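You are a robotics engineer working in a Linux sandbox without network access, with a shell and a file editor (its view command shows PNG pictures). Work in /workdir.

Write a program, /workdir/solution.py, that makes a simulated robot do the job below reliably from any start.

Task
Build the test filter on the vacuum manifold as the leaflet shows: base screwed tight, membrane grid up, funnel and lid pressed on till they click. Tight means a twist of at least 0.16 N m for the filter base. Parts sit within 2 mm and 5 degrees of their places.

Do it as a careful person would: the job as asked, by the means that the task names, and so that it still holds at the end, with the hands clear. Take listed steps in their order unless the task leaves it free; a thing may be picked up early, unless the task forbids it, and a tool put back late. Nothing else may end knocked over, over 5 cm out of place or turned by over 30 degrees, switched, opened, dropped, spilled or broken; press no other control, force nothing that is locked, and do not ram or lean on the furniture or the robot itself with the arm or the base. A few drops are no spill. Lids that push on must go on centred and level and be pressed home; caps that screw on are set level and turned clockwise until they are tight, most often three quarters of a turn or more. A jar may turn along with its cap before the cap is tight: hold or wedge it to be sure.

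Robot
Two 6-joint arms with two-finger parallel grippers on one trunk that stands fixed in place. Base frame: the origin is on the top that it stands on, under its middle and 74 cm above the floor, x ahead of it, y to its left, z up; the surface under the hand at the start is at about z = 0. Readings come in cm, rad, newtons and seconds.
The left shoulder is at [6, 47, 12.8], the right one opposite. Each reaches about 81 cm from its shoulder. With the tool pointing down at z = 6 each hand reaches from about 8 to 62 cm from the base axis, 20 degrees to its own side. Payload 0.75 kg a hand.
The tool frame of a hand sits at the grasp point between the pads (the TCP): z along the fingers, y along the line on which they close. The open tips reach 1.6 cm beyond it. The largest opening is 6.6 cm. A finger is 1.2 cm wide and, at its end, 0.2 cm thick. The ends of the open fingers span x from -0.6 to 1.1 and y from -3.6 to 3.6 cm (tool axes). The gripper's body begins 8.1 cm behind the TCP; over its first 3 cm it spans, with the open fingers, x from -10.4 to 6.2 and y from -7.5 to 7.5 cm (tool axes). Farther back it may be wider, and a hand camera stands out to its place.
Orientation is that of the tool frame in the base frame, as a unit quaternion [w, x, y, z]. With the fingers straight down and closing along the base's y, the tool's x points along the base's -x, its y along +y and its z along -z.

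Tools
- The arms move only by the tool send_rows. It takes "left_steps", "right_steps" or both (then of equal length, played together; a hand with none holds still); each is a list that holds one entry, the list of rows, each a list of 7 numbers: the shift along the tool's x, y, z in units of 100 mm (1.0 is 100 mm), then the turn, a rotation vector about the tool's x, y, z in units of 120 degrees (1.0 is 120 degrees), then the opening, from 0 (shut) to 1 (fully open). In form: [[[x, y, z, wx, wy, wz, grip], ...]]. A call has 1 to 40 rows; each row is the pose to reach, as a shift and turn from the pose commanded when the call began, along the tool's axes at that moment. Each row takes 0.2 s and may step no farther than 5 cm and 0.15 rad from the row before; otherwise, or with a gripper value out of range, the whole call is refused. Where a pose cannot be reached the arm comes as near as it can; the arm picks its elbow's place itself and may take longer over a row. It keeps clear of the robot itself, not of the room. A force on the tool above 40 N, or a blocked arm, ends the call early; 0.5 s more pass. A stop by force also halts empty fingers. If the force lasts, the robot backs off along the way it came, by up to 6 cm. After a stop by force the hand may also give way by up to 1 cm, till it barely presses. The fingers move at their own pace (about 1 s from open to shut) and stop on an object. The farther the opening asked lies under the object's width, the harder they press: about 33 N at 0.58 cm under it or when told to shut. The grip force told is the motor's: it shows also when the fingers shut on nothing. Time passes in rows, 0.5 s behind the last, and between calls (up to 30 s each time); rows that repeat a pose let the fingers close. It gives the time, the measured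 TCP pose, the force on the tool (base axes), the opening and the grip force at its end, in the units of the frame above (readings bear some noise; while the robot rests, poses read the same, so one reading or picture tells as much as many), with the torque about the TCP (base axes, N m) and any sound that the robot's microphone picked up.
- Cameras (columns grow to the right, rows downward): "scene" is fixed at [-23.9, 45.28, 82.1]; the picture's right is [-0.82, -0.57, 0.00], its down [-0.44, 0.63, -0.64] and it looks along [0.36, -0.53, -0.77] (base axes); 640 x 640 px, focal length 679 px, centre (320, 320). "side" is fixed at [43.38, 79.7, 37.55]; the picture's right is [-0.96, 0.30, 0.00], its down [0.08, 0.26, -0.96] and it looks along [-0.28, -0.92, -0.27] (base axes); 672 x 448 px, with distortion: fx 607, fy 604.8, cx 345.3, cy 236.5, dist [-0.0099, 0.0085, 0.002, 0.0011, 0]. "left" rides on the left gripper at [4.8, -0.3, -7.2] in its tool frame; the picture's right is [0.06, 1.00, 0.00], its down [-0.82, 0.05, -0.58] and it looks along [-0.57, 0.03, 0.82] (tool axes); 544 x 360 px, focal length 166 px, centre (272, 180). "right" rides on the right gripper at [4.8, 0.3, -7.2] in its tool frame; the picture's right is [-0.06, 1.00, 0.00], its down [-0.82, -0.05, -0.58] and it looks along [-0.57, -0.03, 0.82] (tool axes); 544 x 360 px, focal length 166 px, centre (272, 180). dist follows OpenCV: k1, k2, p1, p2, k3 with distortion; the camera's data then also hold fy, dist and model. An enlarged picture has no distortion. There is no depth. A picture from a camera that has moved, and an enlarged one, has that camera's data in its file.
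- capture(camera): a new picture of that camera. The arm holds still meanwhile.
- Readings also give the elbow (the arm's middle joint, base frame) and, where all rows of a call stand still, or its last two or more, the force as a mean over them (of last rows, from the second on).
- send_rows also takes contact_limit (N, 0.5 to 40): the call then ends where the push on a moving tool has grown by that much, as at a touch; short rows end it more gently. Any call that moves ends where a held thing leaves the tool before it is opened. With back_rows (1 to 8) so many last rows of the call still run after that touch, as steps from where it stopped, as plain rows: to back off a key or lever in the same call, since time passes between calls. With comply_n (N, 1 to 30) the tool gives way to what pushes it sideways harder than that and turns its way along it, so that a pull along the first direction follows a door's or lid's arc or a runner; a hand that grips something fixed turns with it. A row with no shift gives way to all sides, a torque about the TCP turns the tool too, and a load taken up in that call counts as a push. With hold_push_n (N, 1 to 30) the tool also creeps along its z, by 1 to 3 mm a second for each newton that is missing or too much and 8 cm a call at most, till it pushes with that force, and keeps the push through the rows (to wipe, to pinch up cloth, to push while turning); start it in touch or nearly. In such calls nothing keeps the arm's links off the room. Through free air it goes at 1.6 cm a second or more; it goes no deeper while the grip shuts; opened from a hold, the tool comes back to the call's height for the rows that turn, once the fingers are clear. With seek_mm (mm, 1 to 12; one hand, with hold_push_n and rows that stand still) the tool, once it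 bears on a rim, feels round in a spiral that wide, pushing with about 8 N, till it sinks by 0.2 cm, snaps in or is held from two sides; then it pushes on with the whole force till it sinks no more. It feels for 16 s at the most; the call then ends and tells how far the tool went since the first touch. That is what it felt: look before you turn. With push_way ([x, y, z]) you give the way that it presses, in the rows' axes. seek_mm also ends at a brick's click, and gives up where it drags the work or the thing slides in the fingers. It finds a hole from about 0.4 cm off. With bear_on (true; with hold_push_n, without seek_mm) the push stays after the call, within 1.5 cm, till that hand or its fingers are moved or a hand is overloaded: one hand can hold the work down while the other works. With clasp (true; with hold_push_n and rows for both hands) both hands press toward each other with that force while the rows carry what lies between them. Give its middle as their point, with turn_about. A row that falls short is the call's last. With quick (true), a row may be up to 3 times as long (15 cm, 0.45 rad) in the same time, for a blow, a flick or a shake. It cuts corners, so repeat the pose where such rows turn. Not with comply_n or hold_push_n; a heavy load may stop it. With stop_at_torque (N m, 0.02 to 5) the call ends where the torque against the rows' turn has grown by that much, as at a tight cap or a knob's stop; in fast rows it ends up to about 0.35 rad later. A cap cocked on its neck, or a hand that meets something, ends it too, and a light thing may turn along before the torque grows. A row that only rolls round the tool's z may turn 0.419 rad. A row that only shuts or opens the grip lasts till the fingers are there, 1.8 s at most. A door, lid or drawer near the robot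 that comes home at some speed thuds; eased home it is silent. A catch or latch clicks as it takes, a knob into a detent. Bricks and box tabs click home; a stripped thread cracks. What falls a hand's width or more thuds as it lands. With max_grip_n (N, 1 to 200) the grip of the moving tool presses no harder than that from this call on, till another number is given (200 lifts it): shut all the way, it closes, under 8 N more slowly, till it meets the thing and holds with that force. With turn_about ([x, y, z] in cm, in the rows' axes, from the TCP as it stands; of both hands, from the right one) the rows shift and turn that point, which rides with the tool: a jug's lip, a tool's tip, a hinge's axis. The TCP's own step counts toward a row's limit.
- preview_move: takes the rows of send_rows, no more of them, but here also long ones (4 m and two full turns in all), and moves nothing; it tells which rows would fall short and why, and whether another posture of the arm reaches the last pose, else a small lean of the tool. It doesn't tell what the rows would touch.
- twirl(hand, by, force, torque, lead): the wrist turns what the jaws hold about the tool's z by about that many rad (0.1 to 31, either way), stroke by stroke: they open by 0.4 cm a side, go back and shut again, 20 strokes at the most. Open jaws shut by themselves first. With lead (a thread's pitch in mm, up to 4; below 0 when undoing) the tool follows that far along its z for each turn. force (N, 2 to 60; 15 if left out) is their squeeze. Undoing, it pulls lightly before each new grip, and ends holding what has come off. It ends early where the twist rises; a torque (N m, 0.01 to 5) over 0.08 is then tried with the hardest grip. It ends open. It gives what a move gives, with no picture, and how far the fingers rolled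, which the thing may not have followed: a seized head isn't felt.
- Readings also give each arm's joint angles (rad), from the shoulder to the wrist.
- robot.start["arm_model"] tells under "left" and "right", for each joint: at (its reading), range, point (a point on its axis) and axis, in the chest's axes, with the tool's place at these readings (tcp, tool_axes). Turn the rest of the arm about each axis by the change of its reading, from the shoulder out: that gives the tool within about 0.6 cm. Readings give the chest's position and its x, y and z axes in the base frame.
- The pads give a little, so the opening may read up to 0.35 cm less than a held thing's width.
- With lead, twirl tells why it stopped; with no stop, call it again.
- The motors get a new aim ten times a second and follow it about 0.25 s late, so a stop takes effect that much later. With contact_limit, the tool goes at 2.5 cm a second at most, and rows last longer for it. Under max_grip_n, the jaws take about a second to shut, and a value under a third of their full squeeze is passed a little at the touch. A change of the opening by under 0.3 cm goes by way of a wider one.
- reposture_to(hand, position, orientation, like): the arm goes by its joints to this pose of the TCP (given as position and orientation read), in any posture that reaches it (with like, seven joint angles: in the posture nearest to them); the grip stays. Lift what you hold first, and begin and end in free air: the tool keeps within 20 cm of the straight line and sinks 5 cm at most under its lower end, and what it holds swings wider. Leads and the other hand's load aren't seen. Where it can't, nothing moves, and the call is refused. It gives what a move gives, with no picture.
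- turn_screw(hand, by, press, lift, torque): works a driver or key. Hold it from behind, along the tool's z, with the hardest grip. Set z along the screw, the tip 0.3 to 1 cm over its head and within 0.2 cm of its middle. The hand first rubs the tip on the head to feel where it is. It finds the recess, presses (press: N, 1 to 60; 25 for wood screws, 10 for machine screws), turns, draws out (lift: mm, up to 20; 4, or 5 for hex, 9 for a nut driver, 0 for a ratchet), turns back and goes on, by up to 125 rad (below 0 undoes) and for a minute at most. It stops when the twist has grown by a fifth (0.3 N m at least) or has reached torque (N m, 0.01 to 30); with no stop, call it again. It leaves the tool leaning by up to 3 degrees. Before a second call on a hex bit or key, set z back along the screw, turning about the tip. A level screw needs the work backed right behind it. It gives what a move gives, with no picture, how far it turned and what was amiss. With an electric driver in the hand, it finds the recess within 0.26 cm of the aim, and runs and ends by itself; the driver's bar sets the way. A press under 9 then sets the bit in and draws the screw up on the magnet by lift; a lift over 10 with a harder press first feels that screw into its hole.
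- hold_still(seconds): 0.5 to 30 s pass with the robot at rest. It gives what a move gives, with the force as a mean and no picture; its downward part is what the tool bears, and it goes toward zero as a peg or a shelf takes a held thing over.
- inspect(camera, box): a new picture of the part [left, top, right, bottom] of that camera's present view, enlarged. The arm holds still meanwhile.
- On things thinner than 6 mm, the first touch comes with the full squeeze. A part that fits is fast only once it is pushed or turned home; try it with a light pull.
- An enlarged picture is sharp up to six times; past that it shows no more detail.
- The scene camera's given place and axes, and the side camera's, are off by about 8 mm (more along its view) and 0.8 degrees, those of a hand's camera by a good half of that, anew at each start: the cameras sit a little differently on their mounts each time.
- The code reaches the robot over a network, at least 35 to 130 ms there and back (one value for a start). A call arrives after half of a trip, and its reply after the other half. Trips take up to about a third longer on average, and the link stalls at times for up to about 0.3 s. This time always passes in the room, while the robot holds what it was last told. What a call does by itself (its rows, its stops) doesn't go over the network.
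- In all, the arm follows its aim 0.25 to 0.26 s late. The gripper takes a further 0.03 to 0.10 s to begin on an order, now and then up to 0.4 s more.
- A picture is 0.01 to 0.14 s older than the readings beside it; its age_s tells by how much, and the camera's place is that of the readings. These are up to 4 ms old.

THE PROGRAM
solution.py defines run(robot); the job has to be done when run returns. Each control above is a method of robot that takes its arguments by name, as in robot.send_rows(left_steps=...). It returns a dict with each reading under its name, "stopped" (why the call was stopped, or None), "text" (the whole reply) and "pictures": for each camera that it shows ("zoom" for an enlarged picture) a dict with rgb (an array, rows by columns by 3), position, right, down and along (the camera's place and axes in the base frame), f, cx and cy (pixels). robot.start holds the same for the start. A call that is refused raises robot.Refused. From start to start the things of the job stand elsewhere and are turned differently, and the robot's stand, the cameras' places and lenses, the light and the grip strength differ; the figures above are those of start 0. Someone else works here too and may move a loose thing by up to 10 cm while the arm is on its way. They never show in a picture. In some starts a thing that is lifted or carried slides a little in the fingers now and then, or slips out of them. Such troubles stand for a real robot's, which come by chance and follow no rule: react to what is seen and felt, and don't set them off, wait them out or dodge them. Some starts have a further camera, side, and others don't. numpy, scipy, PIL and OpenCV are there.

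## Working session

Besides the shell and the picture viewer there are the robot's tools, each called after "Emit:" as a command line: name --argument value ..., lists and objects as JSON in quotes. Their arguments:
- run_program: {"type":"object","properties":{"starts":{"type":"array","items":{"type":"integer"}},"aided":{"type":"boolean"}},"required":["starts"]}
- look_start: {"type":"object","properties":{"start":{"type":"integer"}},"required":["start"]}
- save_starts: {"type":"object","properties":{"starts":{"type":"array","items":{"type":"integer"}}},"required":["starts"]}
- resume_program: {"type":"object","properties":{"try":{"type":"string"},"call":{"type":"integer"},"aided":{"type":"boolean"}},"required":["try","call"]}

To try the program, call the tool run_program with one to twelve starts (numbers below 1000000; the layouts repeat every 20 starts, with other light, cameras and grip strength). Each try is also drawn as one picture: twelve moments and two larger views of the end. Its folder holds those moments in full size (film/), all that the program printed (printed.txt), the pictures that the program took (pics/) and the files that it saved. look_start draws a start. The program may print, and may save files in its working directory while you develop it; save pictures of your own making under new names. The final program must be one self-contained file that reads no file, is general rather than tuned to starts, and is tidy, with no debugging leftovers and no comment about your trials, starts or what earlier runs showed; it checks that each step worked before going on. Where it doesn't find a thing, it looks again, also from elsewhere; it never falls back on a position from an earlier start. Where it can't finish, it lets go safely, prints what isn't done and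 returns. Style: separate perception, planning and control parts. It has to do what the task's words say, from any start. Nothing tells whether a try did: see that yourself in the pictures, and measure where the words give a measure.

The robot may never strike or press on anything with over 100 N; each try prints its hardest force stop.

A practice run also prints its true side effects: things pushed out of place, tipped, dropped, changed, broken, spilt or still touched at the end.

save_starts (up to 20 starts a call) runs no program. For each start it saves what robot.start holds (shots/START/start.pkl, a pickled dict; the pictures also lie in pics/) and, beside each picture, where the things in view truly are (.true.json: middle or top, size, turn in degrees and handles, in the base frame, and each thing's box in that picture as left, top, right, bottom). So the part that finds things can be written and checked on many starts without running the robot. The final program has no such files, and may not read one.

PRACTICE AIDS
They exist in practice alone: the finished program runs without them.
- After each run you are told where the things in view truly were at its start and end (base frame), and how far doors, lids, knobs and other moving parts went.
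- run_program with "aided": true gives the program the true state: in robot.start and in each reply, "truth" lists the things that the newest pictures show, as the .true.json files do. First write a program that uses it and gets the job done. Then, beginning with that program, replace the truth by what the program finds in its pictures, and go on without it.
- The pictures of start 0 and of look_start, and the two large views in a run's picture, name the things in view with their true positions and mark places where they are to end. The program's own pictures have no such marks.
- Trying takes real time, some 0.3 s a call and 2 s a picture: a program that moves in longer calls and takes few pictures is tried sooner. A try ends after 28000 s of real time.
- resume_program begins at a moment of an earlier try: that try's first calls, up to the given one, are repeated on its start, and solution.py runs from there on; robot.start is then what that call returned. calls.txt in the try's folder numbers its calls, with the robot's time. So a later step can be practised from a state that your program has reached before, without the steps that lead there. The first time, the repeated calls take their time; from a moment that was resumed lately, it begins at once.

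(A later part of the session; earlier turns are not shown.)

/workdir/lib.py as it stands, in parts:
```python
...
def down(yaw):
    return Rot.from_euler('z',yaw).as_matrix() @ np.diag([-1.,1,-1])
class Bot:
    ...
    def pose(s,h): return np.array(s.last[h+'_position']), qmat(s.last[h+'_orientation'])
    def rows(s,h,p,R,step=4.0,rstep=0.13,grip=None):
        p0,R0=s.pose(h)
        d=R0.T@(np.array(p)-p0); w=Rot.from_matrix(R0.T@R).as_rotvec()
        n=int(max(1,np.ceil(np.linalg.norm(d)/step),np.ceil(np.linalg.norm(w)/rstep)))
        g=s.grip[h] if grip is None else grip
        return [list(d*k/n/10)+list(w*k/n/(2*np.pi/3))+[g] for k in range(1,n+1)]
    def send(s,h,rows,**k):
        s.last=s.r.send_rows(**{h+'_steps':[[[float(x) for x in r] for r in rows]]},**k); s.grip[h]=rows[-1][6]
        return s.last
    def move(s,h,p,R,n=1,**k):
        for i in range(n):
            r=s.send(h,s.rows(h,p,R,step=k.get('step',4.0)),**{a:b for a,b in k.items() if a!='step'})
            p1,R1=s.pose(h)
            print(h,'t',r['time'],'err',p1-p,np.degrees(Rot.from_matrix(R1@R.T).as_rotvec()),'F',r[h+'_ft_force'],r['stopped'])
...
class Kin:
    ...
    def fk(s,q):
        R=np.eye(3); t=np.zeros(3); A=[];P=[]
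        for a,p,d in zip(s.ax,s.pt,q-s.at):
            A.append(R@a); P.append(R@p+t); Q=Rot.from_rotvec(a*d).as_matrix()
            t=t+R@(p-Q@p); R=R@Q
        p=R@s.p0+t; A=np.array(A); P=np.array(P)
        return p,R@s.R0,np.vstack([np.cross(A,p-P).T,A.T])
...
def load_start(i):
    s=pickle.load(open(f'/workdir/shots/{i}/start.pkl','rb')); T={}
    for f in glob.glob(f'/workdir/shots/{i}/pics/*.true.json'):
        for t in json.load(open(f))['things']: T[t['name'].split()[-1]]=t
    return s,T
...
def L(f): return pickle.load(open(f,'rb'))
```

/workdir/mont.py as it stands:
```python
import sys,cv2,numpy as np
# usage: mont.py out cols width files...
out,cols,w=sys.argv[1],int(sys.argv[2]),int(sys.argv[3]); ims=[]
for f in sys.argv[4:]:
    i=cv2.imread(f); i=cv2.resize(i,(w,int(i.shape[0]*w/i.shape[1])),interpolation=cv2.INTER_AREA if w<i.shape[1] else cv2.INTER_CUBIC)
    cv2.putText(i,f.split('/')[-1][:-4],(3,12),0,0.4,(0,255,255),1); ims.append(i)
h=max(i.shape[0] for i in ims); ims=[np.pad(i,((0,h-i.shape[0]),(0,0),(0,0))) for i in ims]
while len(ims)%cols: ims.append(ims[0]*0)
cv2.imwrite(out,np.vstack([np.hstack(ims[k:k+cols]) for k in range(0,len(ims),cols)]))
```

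View /workdir/start0/pics/000_scene.png

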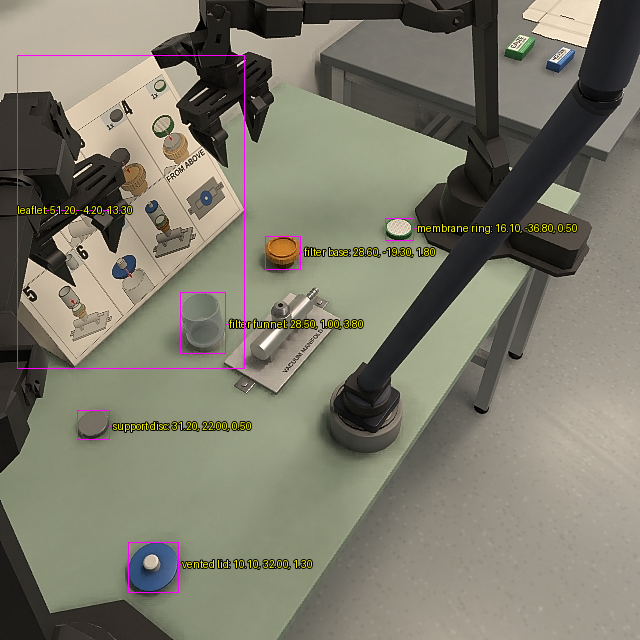

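```bash
cd /workdir && ls runs/006_start0 && cat bundle.py | head -60 && cat t_parts.py && python3 mont.py tmp/m.png 3 1500 runs/006_start0/man_left_2.png runs/006_start0/man_right_2.png runs/006_start0/*base_*_1.png runs/006_start0/disc_*_1.png runs/006_start0/ring_*_1.png runs/006_start0/funnel_*_1.png runs/006_start0/lid_*_1.png runs/006_start0/fing_left.png runs/006_start0/wide_left.png
```

```text
base_right_0.pkl
base_right_0.png
base_right_1.pkl
base_right_1.png
calls.txt
disc_left_0.pkl
disc_left_0.png
disc_left_1.pkl
disc_left_1.png
film
film.png
fing_left.pkl
fing_left.png
fing_right.pkl
fing_right.png
funnel_left_0.pkl
funnel_left_0.png
funnel_left_1.pkl
funnel_left_1.png
lid_left_0.pkl
lid_left_0.png
lid_left_1.pkl
lid_left_1.png
man.pk
man_left_0.pkl
man_left_0.png
man_left_1.pkl
man_left_1.png
man_left_10.pkl
man_left_10.png
man_left_2.pkl
man_left_2.png
man_left_3.pkl
man_left_3.png
man_left_4.pkl
man_left_4.png
man_left_5.pkl
man_left_5.png
man_left_6.pkl
man_left_6.png
man_left_7.pkl
man_left_7.png
man_left_8.pkl
man_left_8.png
man_left_9.pkl
man_left_9.png
man_right_0.pkl
man_right_0.png
man_right_1.pkl
man_right_1.png
man_right_10.pkl
man_right_10.png
man_right_2.pkl
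man_right_2.png
man_right_3.pkl
man_right_3.png
man_right_4.pkl
man_right_4.png
man_right_5.pkl
man_right_5.png
man_right_6.pkl
man_right_6.png
man_right_7.pkl
man_right_7.png
man_right_8.pkl
man_right_8.png
man_right_9.pkl
man_right_9.png
pics
printed.txt
ring_right_0.pkl
ring_right_0.png
ring_right_1.pkl
ring_right_1.png
scene.pkl
scene.png
scene_man.pkl
scene_man.png
solution.py
tmp.pkl
tmp.png
wide_left.pkl
wide_left.png
wide_right.pkl
wide_right.png
from lib import *
import core as C
from scipy.optimize import least_squares
def mount(r,h):
    s=load_start(int(r.split('start')[-1])%20)[0]; return C.inverse(C.make_pose(s[h+'_position'],qmat(s[h+'_orientation'])))@C.camera_pose(s['pictures'][h])
def bundle(items,shape,x0,sx,shift,tilt,search,rounds=3,names=None):
    """items: [view,guess,hidden]; shape(x)->fn(eye). Schur-free: eliminate poses linearly."""
    x=np.array(x0,float); sx=np.array(sx,float); poses=[i[1] for i in items]
    for it in range(rounds):
        H=np.diag(1/sx**2); g=-(x-x0)/sx**2; sup=[]
        for k,(v,g0,hid) in enumerate(items):
            hid=np.zeros(v.rgb.shape[:2],np.float32) if hid is None else hid
            f=C.fit_shape(v,shape(x),g0 if it==0 else poses[k],shift,tilt,search if it==0 else 0,hid); poses[k]=P=f.pose; sup.append(f.support)
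            if f.support<0.35: continue
            eye=C.apply(C.inverse(P),v.camera[:3,3]); cs=shape(x)(eye)
            pts,n,e,st,_=(np.concatenate(a) for a in zip(*[C.find_edges(v,c,P,5,hid) for c in cs]))
            here=v.project(pts); r=((e-here)*n).sum(1); w=st/(1+(r/1.5)**2)**2/9
            sl=np.column_stack([((v.project(pts+1e-3*a)-here)*n).sum(1)*1e3 for a in np.eye(3)]); J=np.hstack([sl,np.cross(pts-P[:3,3],sl)])
            Jx=[]
            for j in range(len(x)):
                y=x.copy(); y[j]+=1e-5; q=np.vstack([c.points for c in shape(y)(eye)])
                Jx.append(((v.project(C.apply(P,q))-here)*n).sum(1)/1e-5 if len(q)==len(pts) else 0*r)
            Jx=np.array(Jx).T; pr=np.diag(1/np.repeat([shift,tilt],3)**2); dr=np.r_[P[:3,3]-g0[:3,3],C.turn_vector(P[:3,:3]@g0[:3,:3].T)]
            A=J.T@(J*w[:,None])+pr; B=J.T@(Jx*w[:,None]); a=J.T@(w*r)-pr@dr
            H+=Jx.T@(Jx*w[:,None])-B.T@np.linalg.solve(A,B); g+=Jx.T@(w*r)-B.T@np.linalg.solve(A,a)
        x=x+np.linalg.solve(H,g)
    print('x',np.round(x,3).tolist(),'sd',np.round(np.sqrt(np.diag(np.linalg.inv(H))),3).tolist()); print('support',np.round(np.percentile(sup,[0,10,50,90]),2))
    return x,poses,sup
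FING=pickle.load(open('/workdir/tmp/fing.pk','rb'))
def hand_item(r,h,n):
    d=L(f'{r}/{n}.pkl'); p=d['pic']; M=mount(r,h); cam=C.inverse(FING[r,h])@M
    v=C.View(p,C.bench_colour(L(f'{r}/wide_{h}.pkl')['pic']['rgb']),cam); T=C.camera_pose(p)@C.inverse(M)
    return v,T,C.cover(v,C.finger_bodies(6.6)),d
from bundle import *
import dataclasses,sys
for part in C.PARTS:
    n=part.name.split()[-1]; items=[];key=[]
    for f in sorted(glob.glob(f'runs/006*/{n}_*.pkl')):
        r=f.rsplit('/',1)[0]; h=f.split('_')[-2]; v,T,hid,d=hand_item(r,h,f.split('/')[-1][:-4])
        t=[t for t in d['truth'] if t['name']==part.name]
        if not t: continue
        c=np.array(t[0]['centre'])*[1,1,0]
        if not v.shows(v.project(C.apply(C.inverse(T),c)),60): continue
        items.append([v,C.inverse(T)@C.upright(c),hid]); key.append((f,T,c))
    shape=lambda eye:C.rim_contours(part.rims,eye)
    o=[]
    for (f,T,c),(v,g,hid) in zip(key,items):
        F=C.fit_shape(v,shape,g,1.5,0.06,2.5,hid); W=T@F.pose
        print(f[9:-4].ljust(26),'sup %.2f %d'%(F.support,F.count),W[:3,3]-c,np.degrees(C.turn_between(C.UP,W[:3,2]))[:2])
        u=v.project(C.apply(F.pose,C.UP*part.height/2)).astype(int); im=draw(v,shape(C.apply(C.inverse(F.pose),v.camera[:3,3])),F.pose,scale=1)
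        o.append(np.pad(im,((150,150),(150,150),(0,0)))[np.clip(u[1],0,360):,np.clip(u[0],0,544):][:300,:300])
    cv2.imwrite(f'tmp/p_{n}.png',np.hstack([o[i] for i in np.linspace(0,len(o)-1,5).astype(int)]))
cv2.imwrite('tmp/a.png',np.vstack([cv2.imread(f'tmp/p_{n}.png') for n in ['base','disc','ring','funnel','lid']]))
```

View /workdir/tmp/m.png

```text
read_image /workdir/tmp/m.png failed: ret.returncode=1, ret.stderr=b'convert: the picture is 4500x2976 pixels; each side may be at most 4096\n'
```

```bash
cd /workdir && cat mont.py; python3 mont.py tmp/m.png 3 540 runs/006_start0/man_left_2.png runs/006_start0/man_right_2.png runs/006_start0/*base_*_1.png runs/006_start0/disc_*_1.png runs/006_start0/ring_*_1.png runs/006_start0/funnel_*_1.png runs/006_start0/lid_*_1.png runs/006_start0/fing_left.png runs/006_start0/wide_left.png
```

```text
import sys,cv2,numpy as np
# usage: mont.py out cols width files...
out,cols,w=sys.argv[1],int(sys.argv[2]),int(sys.argv[3]); ims=[]
for f in sys.argv[4:]:
    i=cv2.imread(f); i=cv2.resize(i,(w,int(i.shape[0]*w/i.shape[1])),interpolation=cv2.INTER_AREA if w<i.shape[1] else cv2.INTER_CUBIC)
    cv2.putText(i,f.split('/')[-1][:-4],(3,12),0,0.4,(0,255,255),1); ims.append(i)
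h=max(i.shape[0] for i in ims); ims=[np.pad(i,((0,h-i.shape[0]),(0,0),(0,0))) for i in ims]
while len(ims)%cols: ims.append(ims[0]*0)
cv2.imwrite(out,np.vstack([np.hstack(ims[k:k+cols]) for k in range(0,len(ims),cols)]))
```

View /workdir/tmp/m.png

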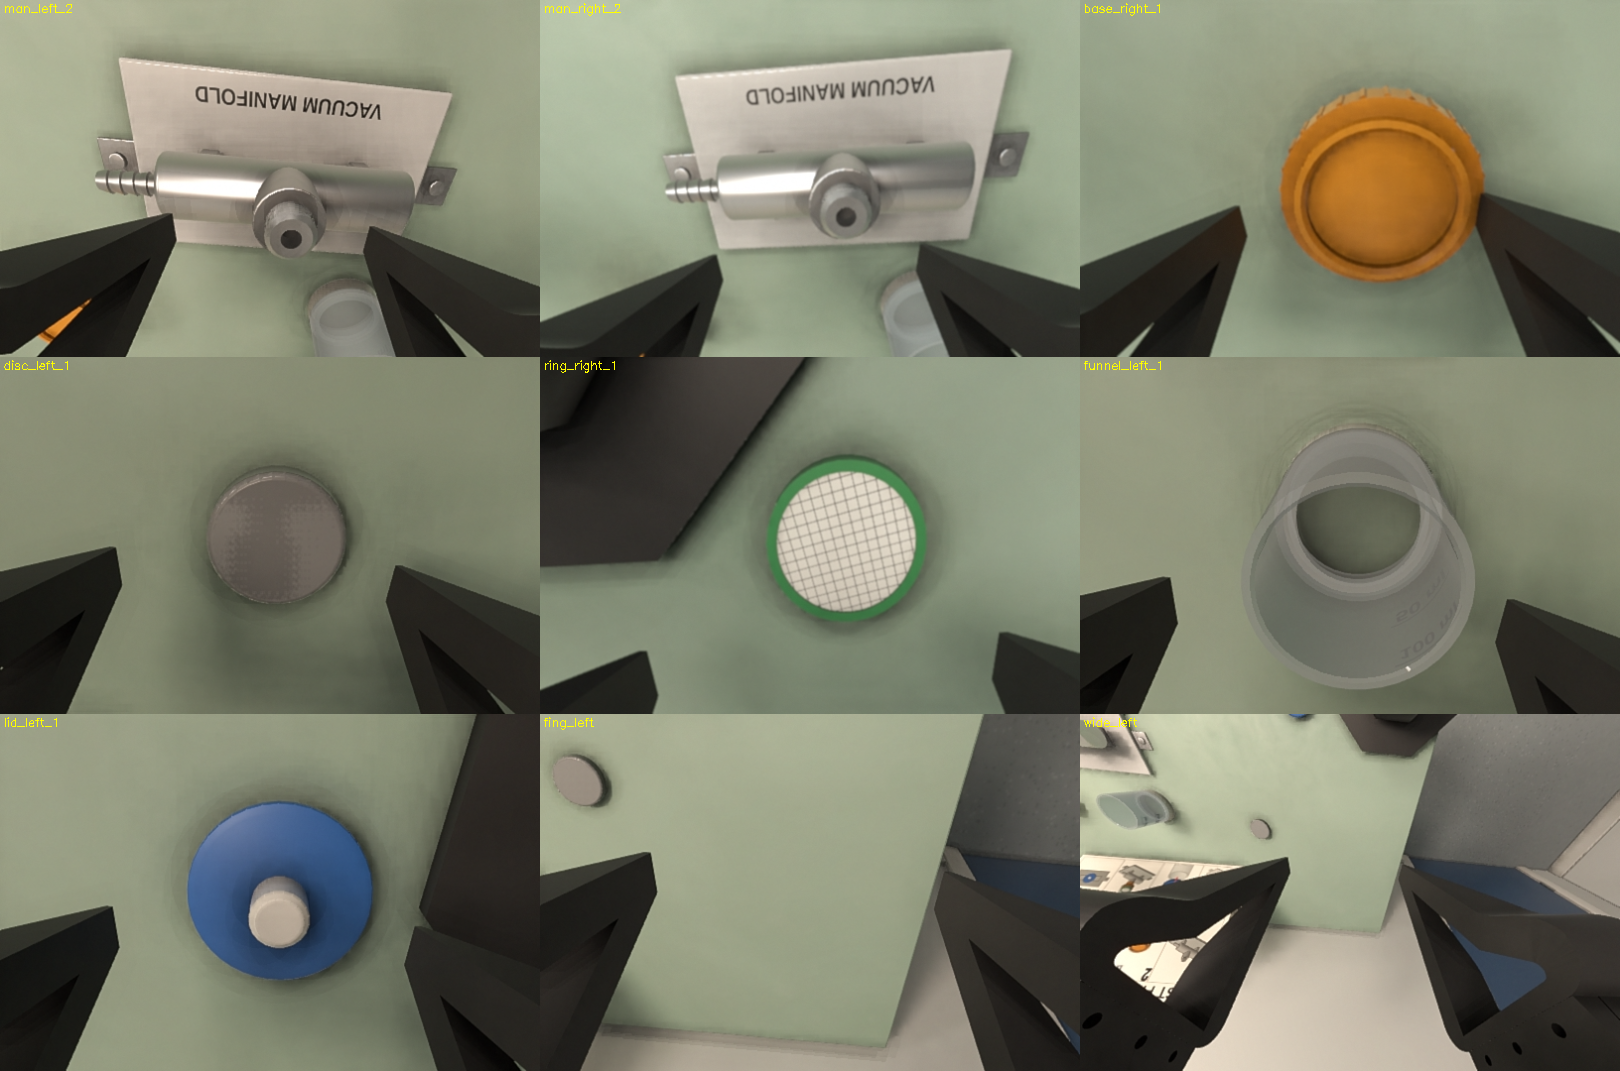

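```bash
cd /workdir && head -30 runs/005_start0/calls.txt; echo; cat runs/005_start0/solution.py; echo; head -60 runs/005_start0/printed.txt; python3 -c "
from lib import *
d=L('runs/006_start0/base_right_1.pkl'); print(d['last'])
s=load_start(0)[0]; print(s.keys()); print(s['arm_model'])"
```

```text
1 1.9 s send_rows
2 3.3 s send_rows
3 4.2 s send_rows
4 6.0 s send_rows
5 6.1 s inspect
6 8.2 s send_rows
7 8.3 s inspect
8 10.4 s send_rows
9 10.5 s inspect
10 12.6 s send_rows
11 12.7 s inspect
12 14.9 s send_rows
13 15.1 s inspect
14 16.9 s send_rows
15 17.1 s inspect
16 19.1 s send_rows
17 19.2 s inspect
18 21.3 s send_rows
19 21.4 s inspect
20 23.5 s send_rows
21 23.6 s inspect
22 25.7 s send_rows
23 25.8 s inspect
24 28.4 s send_rows
25 28.8 s inspect
26 29.0 s inspect
27 32.2 s send_rows
28 33.1 s send_rows
29 33.2 s inspect
30 33.3 s inspect

import sys; sys.path.insert(0,'/workdir')
from lib import *
def run(robot):
    b=Bot(robot)
    b.move('right',[25,-35,25],down(0),n=1)
    b.move('left',[22,22,20],down(0.3),n=2)
    for h in ['left','right']:
      for g in [1,0.75,0.5,0.25,0]:
        b.send(h,[[0]*6+[g]]*6); print(h,g,b.last[h+'_width'],b.last[h+'_grip_force'])
        b.snap(h,f'{h}_{int(g*100)}',[272-105,90,272+105,230])
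    b.send('left',[[0]*6+[1]]*6)
    c=b.pose('left')[0]; P=robot.start['pictures']['side']
    b.snap('side','side_hand',boxat(P,c+[0,0,11],15))
    b.snap('side','side_tip',boxat(P,c+[0,0,3],7))
    b.move('left',[22,22,20],down(0.3+1.57),n=2)
    b.snap('side','side_hand2',boxat(P,c+[0,0,11],15))
    b.snap('side','side_tip2',boxat(P,c+[0,0,3],7))
    print(b.last['text'])

right t 1.9 err [0.17 0.05 0.07] [ 0.23  0.11 -0.11] F [4.7, 4.1, 2.6] None
left t 3.3 err [ 0.46 -0.35 -0.29] [ 0.32  0.16 -0.39] F [6.2, -7.7, 3.2] None
left t 4.2 err [-0.04  0.   -0.09] [-0.23 -0.03  0.06] F [6.6, -9.4, 2.5] None
left 1 6.6 0.1
left 0.75 5.0 0.1
left 0.5 3.29 0.1
left 0.25 1.61 0.0
left 0 0.03 25.6
right 1 6.6 0.1
right 0.75 5.01 0.1
right 0.5 3.32 0.0
right 0.25 1.6 0.1
right 0 0.0 25.8
left t 32.2 err [-0.28  0.21  0.02] [-0.02 -0.41 -0.31] F [-1.1, 2.2, -3.9] None
left t 33.1 err [-0.07  0.06  0.32] [-0.52 -0.32  0.1 ] F [-5.8, 6.1, -5.5] None
time: 33.1
left_position: [21.93, 22.06, 20.32]
left_orientation: [0.002, 0.805, -0.593, 0.005]
left_ft_force: [-5.8, 6.1, -5.5]
left_ft_torque: [-0.19, -0.2, 0.04]
left_width: 6.61
left_grip_force: 0.0
left_joint angles: [1.004, -0.213, 0.0, 1.887, 0.0, 1.454, 2.875]
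left_elbow: [5.78, 47.34, 43.17]
right_position: [24.87, -35.17, 25.07]
right_orientation: [-0.001, 0.002, 1.0, 0.002]
right_ft_force: [0.5, 0.9, -1.9]
right_ft_torque: [0.04, -0.17, 0.0]
right_width: 0.0
right_grip_force: 25.7
right_joint angles: [0.555, -0.447, 0.0, 1.932, 0.005, 1.658, 0.559]
right_elbow: [-0.34, -50.96, 42.31]
left joints allow a turn about the tool's z of: [5.934, -0.175]
chest position: [-0.0, 0.0, 12.8]
chest axes: [[1.0, 0.0, 0.0], [0.0, 1.0, 0.0], [0.0, 0.0, 1.0]]
{'stopped': None, 'text': 'time: 109.3\nleft_position: [24.15, 41.94, 30.14]\nleft_orientation: [-0.002, -0.003, 1.0, -0.007]\nleft_ft_force: [-1.9, 0.1, -0.1]\nleft_mean force: [-1.05, 0.17, -0.28]\nleft_ft_torque: [-0.02, -0.01, 0.01]\nleft_width: 6.6\nleft_grip_force: 0.1\nleft_joint angles: [0.257, -0.527, 0.0, 1.815, 0.014, 1.855, 0.265]\nleft_elbow: [-3.62, 49.44, 41.46]\nright_position: [28.82, -19.36, 5.32]\nright_orientation: [0.003, 0.0, 1.0, 0.001]\nright_ft_force: [1.3, 0.4, 4.7]\nright_mean force: [0.76, -0.02, 3.9]\nright_ft_torque: [-0.22, 0.21, -0.04]\nright_width: 6.6\nright_grip_force: 0.0\nright_joint angles: [0.883, 0.155, 0.0, 1.986, -0.002, 0.995, 0.881]\nright_elbow: [12.63, -38.93, 41.55]\nchest position: [-0.0, 0.0, 12.8]\nchest axes: [[1.0, 0.0, 0.0], [0.0, 1.0, 0.0], [0.0, 0.0, 1.0]]', 'time': 109.3, 'left_position': [24.15, 41.94, 30.14], 'left_orientation': [-0.002, -0.003, 1.0, -0.007], 'left_ft_force': [-1.9, 0.1, -0.1], 'left_mean force': [-1.05, 0.17, -0.28], 'left_ft_torque': [-0.02, -0.01, 0.01], 'left_width': 6.6, 'left_grip_force': 0.1, 'left_joint angles': [0.257, -0.527, 0.0, 1.815, 0.014, 1.855, 0.265], 'left_elbow': [-3.62, 49.44, 41.46], 'right_position': [28.82, -19.36, 5.32], 'right_orientation': [0.003, 0.0, 1.0, 0.001], 'right_ft_force': [1.3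, 0.4, 4.7], 'right_mean force': [0.76, -0.02, 3.9], 'right_ft_torque': [-0.22, 0.21, -0.04], 'right_width': 6.6, 'right_grip_force': 0.0, 'right_joint angles': [0.883, 0.155, 0.0, 1.986, -0.002, 0.995, 0.881], 'right_elbow': [12.63, -38.93, 41.55], 'chest position': [-0.0, 0.0, 12.8], 'chest axes': [[1.0, 0.0, 0.0], [0.0, 1.0, 0.0], [0.0, 0.0, 1.0]], 'truth': [{'name': 'support disc', 'centre': [31.2, 22.0, 0.5], 'size': [4.2, 4.2, 1.0], 'yaw': 89.0, 'tilt': 0, 'foot_top_z': [0.0, 1.0]}, {'name': 'membrane ring', 'centre': [16.1, -36.8, 0.5], 'size': [4.9, 4.9, 1.0], 'yaw': -167.0, 'tilt': 0, 'foot_top_z': [0.0, 1.0]}, {'name': 'filter base', 'centre': [28.6, -19.3, 1.8], 'size': [5.8, 5.8, 3.6], 'yaw': 140.0, 'tilt': 0, 'foot_top_z': [0.0, 3.6]}, {'name': 'filter funnel', 'centre': [28.5, 1.0, 3.8], 'size': [5.8, 5.8, 7.5], 'yaw': 145.0, 'tilt': 0, 'foot_top_z': [0.0, 7.5]}, {'name': 'vented lid', 'centre': [10.1, 32.0, 1.3], 'size': [5.9, 5.9, 2.6], 'yaw': 159.0, 'tilt': 0, 'foot_top_z': [0.0, 2.6]}, {'name': 'leaflet', 'centre': [51.2, -4.2, 13.3], 'size': [42.0, 19.3, 26.5], 'yaw': -89.0, 'tilt': 0, 'foot_top_z': [0.0, 26.5]}]}
dict_keys(['stopped', 'text', 'time', 'left_position', 'left_orientation', 'left_ft_force', 'left_ft_torque', 'left_width', 'left_grip_force', 'left_joint angles', 'left_elbow', 'right_position', 'right_orientation', 'right_ft_force', 'right_ft_torque', 'right_width', 'right_grip_force', 'right_joint angles', 'right_elbow', 'chest position', 'chest axes', 'pictures', 'arm_model'])
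{'left': {'at': [0.89884, 0.27489, 0.0, 1.13499, -0.00052, 1.74428, 0.89727], 'range': [[-3.05433, 3.05433], [-1.81514, 1.22173], [0.0, 0.0], [0.03491, 3.10669], [-3.05433, 3.05433], [-1.8326, 2.19911], [-3.05433, 3.05433]], 'point': [[6.0, 47.0, -4.8], [6.0, 47.0, 0.0], [6.0, 47.0, 0.0], [14.64, 36.14, 27.26], [26.93, 20.69, 30.47], [33.07, 12.97, 32.07], [33.0, 13.07, 21.59]], 'axis': [[0.0, 0.0, -1.0], [0.7826, 0.6226, 0.0], [0.0, 0.0, 0.0], [0.7826, 0.6226, 0.0], [-0.6145, 0.7724, -0.1602], [0.7825, 0.6226, 0.0005], [0.0074, -0.0101, 0.9999]], 'slides': [False, False, False, False, False, False, False], 'tcp': [32.93, 13.17, 12.09], 'tool_axes': [[-1.0, 0.0006, 0.0066], [0.0007, 0.9999, 0.0101], [-0.0066, 0.0101, -0.9999]]}, 'right': {'at': [0.8875, 0.20193, 0.0, 1.23971, 0.00105, 1.71234, 0.88523], 'range': [[-3.05433, 3.05433], [-1.81514, 1.22173], [0.0, 0.0], [0.03491, 3.10669], [-3.05433, 3.05433], [-1.8326, 2.19911], [-3.05433, 3.05433]], 'point': [[6.0, -47.0, -4.8], [6.0, -47.0, 0.0], [6.0, -47.0, 0.0], [13.48, -37.81, 28.2], [26.0, -22.43, 30.77], [32.26, -14.74, 32.06], [32.17, -14.83, 21.59]], 'axis': [[0.0, 0.0, 1.0], [-0.7755, 0.6313, 0.0], [0.0, 0.0, 0.0], [-0.7755, 0.6313, 0.0], [0.6261, 0.7691, 0.1287], [-0.7756, 0.6312, 0.001], [-0.0087, -0.0091, -0.9999]], 'slides': [False, False, False, False, False, False, False], 'tcp': [32.1, -14.92, 12.09], 'tool_axes': [[-1.0, -0.0016, 0.0079], [-0.0017, 1.0, -0.0091], [-0.0079, -0.0091, -0.9999]]}}
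```

```bash
cd /workdir && cat runs/004_start0/solution.py; head -70 runs/004_start0/printed.txt; cat t_axis.py
```

```text
import sys; sys.path.insert(0,'/workdir')
from lib import *
def run(robot):
    b=Bot(robot); h='right'; K=Kin(robot.start,h)
    b.move('left',[30,35,28],down(0),n=1)
    C=[b.pose(h)[0],b.pose(h)[1]]; log=[]
    def go(p,R,tag,extra=0):
        d=C[1].T@(p-C[0]); w=Rot.from_matrix(C[1].T@R).as_rotvec()
        n=int(max(1,np.ceil(np.linalg.norm(d)/4),np.ceil(np.linalg.norm(w)/0.13)))
        rows=[list(d*k/n/10)+list(w*k/n/(2*np.pi/3))+[1] for k in range(1,n+1)]
        r=b.send(h,rows+[rows[-1]]*extra); C[0]=np.array(p,float); C[1]=R
        rec(tag)
    def rec(tag):
        r=b.last; p1,R1=b.pose(h); q=K.q(r); qc=K.ik(C[0],C[1],q); qm=K.ik(p1,R1,q)
        print(tag,'t%.1f'%r['time'],'cmd',(C[0]-P)*10,'got',(p1-P)*10,'q-qc',np.round((q-qc)*1000),'F',r[h+'_ft_force'])
        log.append((tag,r['time'],C[0],C[1],p1,R1,q,qc,qm,r[h+'_ft_force'],r[h+'_ft_torque']))
    P=np.array([19.,-5,16]); R=down(0)
    go(P,R,'go')
    for t in [0.5,0.5,1,3,5]:
        b.last=robot.hold_still(seconds=t); rec('hold')
    for ax in range(3):
        e=np.eye(3)[ax]
        for k in [1,2,3,4,6,8,10,9,8,7,6,5,4,2,0,-3,-6,-3,0]:
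            go(P+e*k*0.1*(2 if ax==2 else 1),R,'xyz'[ax])
    go(P+[0,0,8],R,'up')
    for t in [0.5,1,3]:
        b.last=robot.hold_still(seconds=t); rec('hold')
    go(P,R,'down')
    for t in [0.5,1,3]:
        b.last=robot.hold_still(seconds=t); rec('hold')
    pickle.dump(log,open('log.pkl','wb'))
left t 1.8 err [ 0.26 -0.36 -0.13] [-0.11  0.23  0.11] F [8.1, -4.0, 4.7] None
go t3.5 cmd [0. 0. 0.] got [ 2.7 -1.6  5.7] q-qc [-5. -9. -6. -4.  9. -6.] F [0.4, 1.5, 4.1]
hold t4.6 cmd [0. 0. 0.] got [ 2.2 -1.1  5. ] q-qc [-3. -7. -6. -4.  7. -5.] F [0.8, 0.0, 2.8]
hold t5.8 cmd [0. 0. 0.] got [ 2.1 -1.1  4.7] q-qc [-3. -7. -6. -4.  7. -5.] F [0.1, -1.0, 3.2]
hold t7.4 cmd [0. 0. 0.] got [ 2.1 -1.2  4.1] q-qc [-3. -7. -4. -4.  7. -5.] F [0.7, -0.4, 3.6]
hold t11.0 cmd [0. 0. 0.] got [ 2.1 -1.1  3.3] q-qc [-3. -5. -4. -6.  5. -5.] F [-0.8, -1.4, 2.0]
hold t16.7 cmd [0. 0. 0.] got [ 2.  -1.1  2.5] q-qc [-1. -5. -2. -6.  5. -5.] F [0.2, -2.2, 1.4]
x t17.5 cmd [1. 0. 0.] got [ 2.  -1.1  2.4] q-qc [ 1. -6. -0. -6.  4. -2.] F [-1.9, -5.2, -0.5]
x t18.4 cmd [2. 0. 0.] got [ 2.  -1.   2.4] q-qc [ 3. -6.  2. -6.  4. -0.] F [-2.0, -5.0, 0.7]
x t19.2 cmd [3. 0. 0.] got [ 2.4 -1.1  2.4] q-qc [ 3. -7.  3. -6.  3.  2.] F [-2.8, -7.4, -2.1]
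x t20.1 cmd [4. 0. 0.] got [ 3.  -1.1  2.1] q-qc [ 5. -8.  3. -6.  1.  4.] F [-0.9, -2.5, 0.9]
x t20.9 cmd [6. 0. 0.] got [ 4.9 -1.4  2.2] q-qc [  5. -10.   8.  -8.  -1.   5.] F [-2.4, -6.1, -1.1]
x t21.8 cmd [8. 0. 0.] got [ 7.3 -2.   2.1] q-qc [  4. -12.   9.  -8.  -2.   5.] F [-3.7, -9.0, -1.9]
x t22.7 cmd [10.  0.  0.] got [ 9.5 -2.1  1.2] q-qc [  2. -10.  10.  -8.  -3.   5.] F [-2.7, -10.2, -2.8]
x t23.5 cmd [9. 0. 0.] got [ 9.7 -1.8  1.5] q-qc [-0. -9.  8. -8. -3.  3.] F [-3.6, -10.7, -2.9]
x t24.4 cmd [8. 0. 0.] got [ 9.6 -1.5  1.7] q-qc [-0. -8.  6. -8. -2.  1.] F [-0.7, -4.5, 0.0]
x t25.3 cmd [7. 0. 0.] got [ 7.9 -0.8  1.8] q-qc [ 2. -7.  4. -8. -2.  1.] F [-0.9, -3.5, -0.2]
x t26.1 cmd [6. 0. 0.] got [ 7.6 -0.7  1.8] q-qc [-0. -4.  3. -8. -1.  0.] F [-0.8, -3.7, 1.2]
x t27.0 cmd [5. 0. 0.] got [ 6.8 -0.5  1.5] q-qc [-2. -3.  1. -8. -1. -1.] F [-0.1, 1.3, 2.6]
x t27.8 cmd [4. 0. 0.] got [ 5.7 -0.1  1.4] q-qc [ 0. -2. -0. -8. -0. -1.] F [0.4, -1.2, 1.3]
x t28.6 cmd [2. 0. 0.] got [4.2 0.2 1.5] q-qc [-1.  0. -3. -8.  1. -1.] F [2.2, 3.8, 2.8]
x t29.6 cmd [0. 0. 0.] got [ 2.5 -0.5 -0.5] q-qc [-1.  2.  0. -8. -0. -3.] F [2.4, 5.7, 3.3]
x t30.4 cmd [-3.  0.  0.] got [-1.  -0.2 -2. ] q-qc [-1.  5. -1. -8.  1. -0.] F [2.0, 6.8, 3.9]
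x t31.2 cmd [-6.  0.  0.] got [-4.6  0.4 -2.6] q-qc [ 1.  8. -1. -8.  1.  2.] F [2.0, 6.9, 2.5]
x t32.1 cmd [-3.  0.  0.] got [-4.1  0.3 -2.8] q-qc [ 6.  5.  3. -8. -1.  7.] F [0.9, 3.9, 1.5]
x t32.9 cmd [0. 0. 0.] got [-1.4 -0.8 -3.1] q-qc [ 6.  2.  7. -8. -2.  6.] F [-0.7, -0.6, -1.6]
y t33.8 cmd [0. 1. 0.] got [-1.3 -0.7 -2.9] q-qc [ 5. -1. 12. -8. -4.  6.] F [-2.5, -6.4, -4.3]
y t34.6 cmd [0. 2. 0.] got [-0.9  0.1 -1.7] q-qc [ 4. -4. 13. -8. -6.  5.] F [-1.5, -8.2, -3.6]
y t35.5 cmd [0. 3. 0.] got [-0.3  1.6  0.4] q-qc [ 4. -8. 11. -8. -7.  4.] F [-3.0, -9.3, -3.3]
y t36.3 cmd [0. 4. 0.] got [-0.1  3.1  1.5] q-qc [  3. -10.   7.  -8.  -7.   4.] F [-3.2, -11.1, -4.1]
y t37.2 cmd [0. 6. 0.] got [0.7 5.3 1.9] q-qc [  2. -10.   7.  -8.  -7.   2.] F [-2.9, -10.8, -3.6]
y t38.0 cmd [0. 8. 0.] got [0.8 6.4 2.3] q-qc [  0. -10.  10.  -8.  -6.   1.] F [-2.5, -10.8, -3.7]
y t38.9 cmd [ 0. 10.  0.] got [1.3 9.2 2.2] q-qc [ 1. -7.  4. -8. -5. -0.] F [-3.3, -11.2, -4.2]
y t39.7 cmd [0. 9. 0.] got [1.3 9.3 2.2] q-qc [ 2. -4. -2. -8. -3.  2.] F [0.6, -2.6, 0.0]
y t40.5 cmd [0. 8. 0.] got [1.2 9.3 2.1] q-qc [ 2. -0. -7. -8. -1.  3.] F [0.5, 1.5, 1.0]
y t41.4 cmd [0. 7. 0.] got [ 0.7  7.8 -0.2] q-qc [ 3.  3. -4. -8.  0.  4.] F [1.8, 5.4, 2.5]
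y t42.2 cmd [0. 6. 0.] got [ 0.5  6.8 -1.4] q-qc [ 4.  6. -5. -8.  2.  4.] F [3.1, 7.4, 3.2]
y t43.1 cmd [0. 5. 0.] got [ 0.3  5.9 -3. ] q-qc [  4.  10.  -3. -10.   1.   5.] F [1.9, 7.9, 2.0]
y t43.9 cmd [0. 4. 0.] got [ 0.2  5.3 -4. ] q-qc [  5.  13.  -5. -10.   2.   6.] F [2.8, 9.4, 3.3]
y t44.8 cmd [0. 2. 0.] got [ 0.1  3.6 -6.4] q-qc [  4.  20.  -6. -10.   1.   5.] F [2.3, 10.6, 2.3]
y t45.6 cmd [0. 0. 0.] got [ 0.   2.  -8.5] q-qc [  6.  24.  -9. -10.   5.   6.] F [4.0, 12.5, 1.9]
y t46.5 cmd [ 0. -3.  0.] got [-0.1 -1.2 -9.4] q-qc [  6.  26.  -6. -10.   2.   6.] F [4.3, 12.1, 1.6]
y t47.3 cmd [ 0. -6.  0.] got [ 0.  -4.3 -9.6] q-qc [  6.  25.  -6. -10.   4.   6.] F [4.1, 12.3, 1.5]
y t48.2 cmd [ 0. -3.  0.] got [ 0.1 -4.5 -9.5] q-qc [  3.  15.  10. -10.  -3.   3.] F [0.8, 1.2, -3.0]
y t49.0 cmd [0. 0. 0.] got [ 0.9 -2.  -6. ] q-qc [  1.   5.  12. -10.  -7.   1.] F [-1.6, -5.0, -5.1]
z t49.9 cmd [0. 0. 2.] got [ 0.9 -2.1 -5.1] q-qc [  1.   6.  16. -10.  -9.   1.] F [-2.0, -4.9, -5.1]
z t50.7 cmd [0. 0. 4.] got [ 0.9 -1.7 -2.7] q-qc [  1.   7.  14. -10. -10.   1.] F [-1.0, -4.2, -5.2]
z t51.5 cmd [0. 0. 6.] got [ 0.9 -2.  -1.9] q-qc [  1.   6.  17. -10. -10.   1.] F [-0.6, -3.1, -4.1]
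z t52.4 cmd [0. 0. 8.] got [ 0.7 -2.  -0.4] q-qc [  1.   6.  16. -10. -10.   1.] F [-0.8, -3.7, -5.2]
z t53.3 cmd [ 0.  0. 12.] got [ 0.9 -1.5  3.7] q-qc [  1.   8.  15. -10.  -8.   1.] F [-0.8, -3.8, -5.1]
z t54.1 cmd [ 0.  0. 16.] got [ 0.7 -1.8  6. ] q-qc [  1.   9.  19. -10. -11.   1.] F [-1.0, -2.4, -4.8]
z t55.0 cmd [ 0.  0. 20.] got [ 1.1 -1.2 11.1] q-qc [  2.  10.  15. -10.  -8.   1.] F [0.2, -2.9, -5.7]
z t55.9 cmd [ 0.  0. 18.] got [ 1.  -1.2 11.4] q-qc [  2.  10.   7. -10.  -2.   1.] F [2.1, 6.5, 0.8]
z t56.7 cmd [ 0.  0. 16.] got [ 1.1 -0.7 11.4] q-qc [  2.   9.   3. -10.   1.   1.] F [1.3, 3.2, 1.1]
z t57.6 cmd [ 0.  0. 14.] got [ 1.3 -0.1 10.2] q-qc [  2.   8.   1. -10.   0.   1.] F [3.2, 8.4, 2.8]
z t58.5 cmd [ 0.  0. 12.] got [1.1 0.  8.2] q-qc [  2.   7.   2. -10.  -1.   1.] F [2.9, 8.4, 2.9]
z t59.3 cmd [ 0.  0. 10.] got [ 1.1 -0.1  7.5] q-qc [  2.   6.  -2. -10.   3.   1.] F [2.5, 7.9, 4.4]
z t60.2 cmd [0. 0. 8.] got [1.3 0.7 6.8] q-qc [  2.   5.  -4. -10.   2.   1.] F [2.0, 7.2, 3.5]
z t61.0 cmd [0. 0. 4.] got [1.4 0.2 3.5] q-qc [  2.   4.  -5. -10.   3.   1.] F [1.4, 5.8, 4.2]
z t61.9 cmd [0. 0. 0.] got [ 1.3  0.3 -0.2] q-qc [  2.   2.  -4. -10.   2.   1.] F [1.2, 5.3, 2.9]
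z t62.7 cmd [ 0.  0. -6.] got [ 1.3  0.4 -3.9] q-qc [  2.  -1.  -5. -10.   2.   1.] F [0.9, 4.3, 4.0]
z t63.5 cmd [  0.   0. -12.] got [  0.8  -0.3 -10. ] q-qc [  2.  -4.  -2. -10.   2.   1.] F [1.3, 4.4, 3.2]
z t64.4 cmd [ 0.  0. -6.] got [ 0.7 -2.  -9.7] q-qc [  2.  -1.  14. -10.  -8.   1.] F [-2.1, -7.0, -4.6]
z t65.2 cmd [0. 0. 0.] got [ 0.6 -2.1 -5.2] q-qc [  2.   2.  14. -10.  -7.   1.] F [-1.3, -4.6, -4.1]
up t66.3 cmd [ 0.  0. 80.] got [-1.1 -0.4 73. ] q-qc [  6.  -1.  23. -10. -15.   2.] F [-1.2, -5.6, -4.6]
hold t67.4 cmd [ 0.  0. 80.] got [-1.1 -0.6 74.7] q-qc [  8.  -1.  17. -10. -10.   4.] F [-1.5, -5.2, -5.5]
hold t69.0 cmd [ 0.  0. 80.] got [-1.1 -0.5 75.1] q-qc [  8.  -1.  16. -10. -10.   4.] F [-0.4, -4.0, -4.3]
hold t72.7 cmd [ 0.  0. 80.] got [-1.4 -0.2 75.9] q-qc [  8.  -1.  14. -10.  -8.   4.] F [-0.6, -3.0, -4.5]
down t73.8 cmd [0. 0. 0.] got [0.1 1.1 3.4] q-qc [  6.   2. -14. -10.  12.   4.] F [0.6, 5.1, 3.2]
hold t74.9 cmd [0. 0. 0.] got [0.2 0.7 1.9] q-qc [  4.   2.  -9. -10.   7.   4.] F [-0.1, 4.8, 3.5]
from bundle import *
key,poses,sup=L('tmp/plate2.pk'); D={k[:3]:(k[3],P) for k,P in zip(key,poses)}
for r in sorted(set(k[0] for k in key)):
  for h in ('left','right'):
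    A=[];b=[]
    for k in (2,3,4,5,6):
        T,P=D[r,h,k]; A.append(np.hstack([T[:2,:2],-np.eye(2)])); b.append(-(T@P)[:2,3])
    x=np.linalg.lstsq(np.vstack(A),np.hstack(b),rcond=None)[0]; print(x[:2],end=' ')
print()
# pole: silhouette voting over all starts
X,Z=np.meshgrid(np.arange(-30,12,.5),np.arange(0,70,1.)); acc=0;n=0
for i in range(20):
    s,T=load_start(i)
    for c in('scene','side'):
        p=s['pictures'][c]; v=C.View(p,C.bench_colour(p['rgb'])); u=v.project(np.dstack([X,0*X,Z])); ok=v.shows(u)
        acc=acc+ok*v.sample(1-v.classes['lit']+(v.channels['blue']>0.25),u).clip(0,1); n=n+ok
S=acc/np.maximum(n,1)
for j in range(0,70,4): m=S[j]>0.62; print(Z[j,0],(X[j][m].min(),X[j][m].max()) if m.any() else None,end='; ')
```

```bash
cd /workdir && cat > solution.py <<'EOF'
import sys; sys.path.insert(0,'/workdir')
from lib import *
def run(robot):
    b=Bot(robot); h='right'; K=Kin(robot.start,h); out=open('log.txt','w')
    def pr(*a): print(*a,file=out,flush=True)
    b.move('left',[24,42,30],down(0),n=1)
    for p,y in [([16,-37,3],0),([16,-37,3],1.5),([6,-5,3],0),([28,-19,3],0),([28,-19,3],3.1)]:
        r=robot.preview_move(right_steps=[b.rows(h,p,down(y))]); pr(p,y,r)
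    r=robot.preview_move(right_steps=[[b.rows(h,[16,-37,3],down(0))[-1]]]); pr(r)
    W=np.array([10,34,20,20,12,10])*1e-3; rng=np.random.default_rng(0)
    def jrows(dqs):
        q=K.q(b.last); p,R,J=K.fk(q); rows=[]
        for dq in dqs:
            x=J@dq; rows.append(list(R.T@x[:3]/10)+list(R.T@x[3:]/(2*np.pi/3))+[1])
        return rows
    def err(P,R):
        p1,R1=b.pose(h); return np.r_[P-p1,Rot.from_matrix(R@R1.T).as_rotvec()]
    def jerr(P,R): return np.linalg.solve(K.fk(K.q(b.last))[2],err(P,R))
    for P0 in ([18,-5,16],[28,-19,8],[18,5,20]):
      P0=np.array(P0,float); R=down(0); b.move(h,P0,R)
      for name,pat in (('slow',np.repeat([1.5,-1.3,1.15,-1.0,0.85,-0.7,0.5,0],2)),('fast',[2.4,-2.2,2,-1.8,1.6,-1.45,1.3,-1.15,1,-.85,.7,-.5,.3,0])):
        for t in range(3):
            P=P0+rng.uniform(-.3,.3,3); s=f'{name} {P0}'
            for it in range(4):
                e=jerr(P,R); b.send(h,jrows([e+a*W/2 for a in pat])); x=err(P,R); s+=f' | {x[:3]*10} {np.degrees(np.linalg.norm(x[3:])):.2f}'
            b.last=robot.hold_still(seconds=2); x=err(P,R); pr(s,'hold',x[:3]*10,b.last[h+'_ft_force'])
EOF
```

```text
(no output)
```

Emit:
run_program --starts '[0,3]'

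```text
start 0: the program crashed; ended at 59 s after 24 calls; force stops 0; side effects: none; picture: runs/007_start0/film.png
truly, at the start (base frame, cm): support disc middle [31.2, 22.0, 0.5], turned 89.0 degrees; membrane ring middle [16.1, -36.8, 0.5], turned -167.0 degrees; filter base middle [28.6, -19.3, 1.8], turned 140.0 degrees; filter funnel middle [28.5, 1.0, 3.8], turned 145.0 degrees; vented lid middle [10.1, 32.0, 1.3], turned 159.0 degrees; leaflet middle [51.2, -4.2, 13.3], turned -89.0 degrees
truly, at the end (base frame, cm): support disc middle [31.2, 22.0, 0.5], turned 89.0 degrees; membrane ring middle [16.1, -36.8, 0.5], turned -167.0 degrees; filter base middle [28.6, -19.3, 1.8], turned 140.0 degrees; filter funnel middle [28.5, 1.0, 3.8], turned 145.0 degrees; vented lid middle [10.1, 32.0, 1.3], turned 159.0 degrees; leaflet middle [51.2, -4.2, 13.3], turned -89.0 degrees
left t 2.2 err [ 0.15 -0.26  0.21] [-0.46 -0.23 -0.11] F [6.7, -1.9, 5.7] None
right t 4.7 err [ 0.28 -0.09  0.53] [ 0.23 -0.57  0.  ] F [0.5, -1.1, 3.3] None
Traceback (most recent call last):
  File "solution.py", line 25, in run
    e=jerr(P,R); b.send(h,jrows([e+a*W/2 for a in pat])); x=err(P,R); s+=f' | {x[:3]*10} {np.degrees(np.linalg.norm(x[3:])):.2f}'
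                 ~~~~~~^^^^^^^^^^^^^^^^^^^^^^^^^^^^^^^^^
  File "/workdir/lib.py", line 18, in send
    s.last=s.r.send_rows(**{h+'_steps':[[[float(x) for x in r] for r in rows]]},**k); s.grip[h]=rows[-1][6]
           ~~~~~~~~~~~~~^^^^^^^^^^^^^^^^^^^^^^^^^^^^^^^^^^^^^^^^^^^^^^^^^^^^^^^^^^^^
Refused: row 2 steps farther than a row can; nothing moved

start 3: the program crashed; ended at 58 s after 24 calls; force stops 0; side effects: none; picture: runs/007_start3/film.png
truly, at the start (base frame, cm): support disc middle [30.8, 11.8, 0.5], turned 0.0 degrees; membrane ring middle [12.6, -25.7, 0.5], turned 63.0 degrees; filter base middle [29.6, -10.3, 1.8], turned -116.0 degrees; filter funnel middle [9.5, 32.3, 3.8], turned 40.0 degrees; vented lid middle [0.6, 20.4, 1.3], turned -17.0 degrees; leaflet middle [48.9, -1.4, 13.3], turned -89.0 degrees
truly, at the end (base frame, cm): support disc middle [30.8, 11.8, 0.5], turned 0.0 degrees; membrane ring middle [12.6, -25.7, 0.5], turned 63.0 degrees; filter base middle [29.6, -10.3, 1.8], turned -116.0 degrees; filter funnel middle [9.5, 32.3, 3.8], turned 40.0 degrees; vented lid middle [0.6, 20.4, 1.3], turned -17.0 degrees; leaflet middle [48.9, -1.4, 13.3], turned -89.0 degrees
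left t 1.6 err [ 0.52 -0.15 -0.2 ] [-0.34 -0.46  0.  ] F [7.2, -1.4, 7.0] None
right t 4.9 err [ 0.36 -0.61 -0.49] [-1.15 -0.23  0.11] F [-1.9, -8.8, -1.4] None
Traceback (most recent call last):
  File "solution.py", line 25, in run
    e=jerr(P,R); b.send(h,jrows([e+a*W/2 for a in pat])); x=err(P,R); s+=f' | {x[:3]*10} {np.degrees(np.linalg.norm(x[3:])):.2f}'
                 ~~~~~~^^^^^^^^^^^^^^^^^^^^^^^^^^^^^^^^^
  File "/workdir/lib.py", line 18, in send
    s.last=s.r.send_rows(**{h+'_steps':[[[float(x) for x in r] for r in rows]]},**k); s.grip[h]=rows[-1][6]
           ~~~~~~~~~~~~~^^^^^^^^^^^^^^^^^^^^^^^^^^^^^^^^^^^^^^^^^^^^^^^^^^^^^^^^^^^^
Refused: row 2 steps farther than a row can; nothing moved
```

```bash
cd /workdir && cat runs/007_start0/log.txt | cut -c1-1200; tail -3 runs/007_start3/log.txt
```

```text
[16, -37, 3] 0 {'stopped': None, 'text': "right hand would fall short: row 9 (row 9: the arm would meet the robot's body; short by 3.0 cm and 0.0 rad; no clear posture reaches the last pose from here)", 'right hand would fall short': "row 9 (row 9: the arm would meet the robot's body; short by 3.0 cm and 0.0 rad; no clear posture reaches the last pose from here)", 'pictures': {}}
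[16, -37, 3] 1.5 {'stopped': None, 'text': "right hand would fall short: row 12 (row 12: the arm would meet the robot's body; short by 1.7 cm and 0.07 rad; no clear posture reaches the last pose from here; it does with the tool turned by [-0.524, 0.035, 0.0] rad about the base axes)", 'right hand would fall short': "row 12 (row 12: the arm would meet the robot's body; short by 1.7 cm and 0.07 rad; no clear posture reaches the last pose from here; it does with the tool turned by [-0.524, 0.035, 0.0] rad about the base axes)", 'pictures': {}}
[6, -5, 3] 0 {'stopped': None, 'text': "right hand would fall short: row 9 (row 9: the arm would meet the robot's body; short by 0.6 cm and 0.0 rad; no clear posture reaches the last pose from here; it does with the tool turned by [0.524, 0.0, 0.0] rad about the base axes)", 'right hand would fall short': "row 9 (row 9: the arm would meet the robot's body; short by 0.6 cm and 0.0 rad; no clear posture reaches the last pose from here; it does with the tool turned by [0.524, 0.0, 0.0] rad about the base axes)", 'pictures': {}}
[28, -19, 3] 0 {'stopped': None, 'text': 'every row is in reach', 'every row is in reach': '', 'pictures': {}}
[28, -19, 3] 3.1 {'stopped': None, 'text': 'every row is in reach', 'every row is in reach': '', 'pictures': {}}
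{'stopped': None, 'text': "right hand would fall short: row 1 (row 1: the arm would meet the robot's body; short by 3.3 cm and 0.0 rad; no clear posture reaches the last pose from here)", 'right hand would fall short': "row 1 (row 1: the arm would meet the robot's body; short by 3.3 cm and 0.0 rad; no clear posture reaches the last pose from here)", 'pictures': {}}
slow [18. -5. 16.] | [ 1.92 -0.08  7.35] 0.95 | [ 1.72 -0.38  1.75] 0.16 | [-0.98 -0.18 -1.75] 0.43 | [1.42 0.72 3.05] 0.58 hold [1.22 0.62 2.65] [0.8, 0.9, -1.2]
slow [18. -5. 16.] | [-0.7  -0.62  1.08] 0.16 | [-0.    1.18 -0.42] 0.11 | [ 0.3   0.08 -1.82] 0.28 | [-0.8  -0.92  1.88] 0.28 hold [-0.8  -1.02  1.48] [0.3, 1.3, -0.9]
slow [18. -5. 16.] | [ 0.34  0.98 -0.64] 0.16 | [ 0.74 -1.12 -0.44] 0.11 | [-1.46 -1.02  0.56] 0.16 | [0.54 1.18 0.26] 0.11 hold [0.54 1.18 0.26] [1.5, 4.5, 0.7]
slow [18. -5. 16.] | [ 2.42 -6.48  2.15] 0.28 | [0.82 2.02 2.95] 0.47 | [-2.88 -2.88 -1.95] 0.49 | [2.62 2.42 0.95] 0.36 hold [2.92 2.12 0.45] [-0.8, -4.6, -2.0]
slow [18. -5. 16.] | [ 1.   -0.62 -1.52] 0.16 | [-0.   -0.02  1.88] 0.26 | [-0.9   0.28  2.78] 0.20 | [-0.4   1.28 -5.22] 0.26 hold [-0.4   1.18 -5.42] [-0.2, 0.2, 0.4]
slow [18. -5. 16.] | [ 0.84 -1.92  3.36] 0.41 | [ 0.14 -0.02 -1.94] 0.38 | [0.24 0.18 1.16] 0.36 | [-1.46  0.78 -0.54] 0.43 hold [-1.36  0.68 -0.74] [0.3, 0.5, -0.7]
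```

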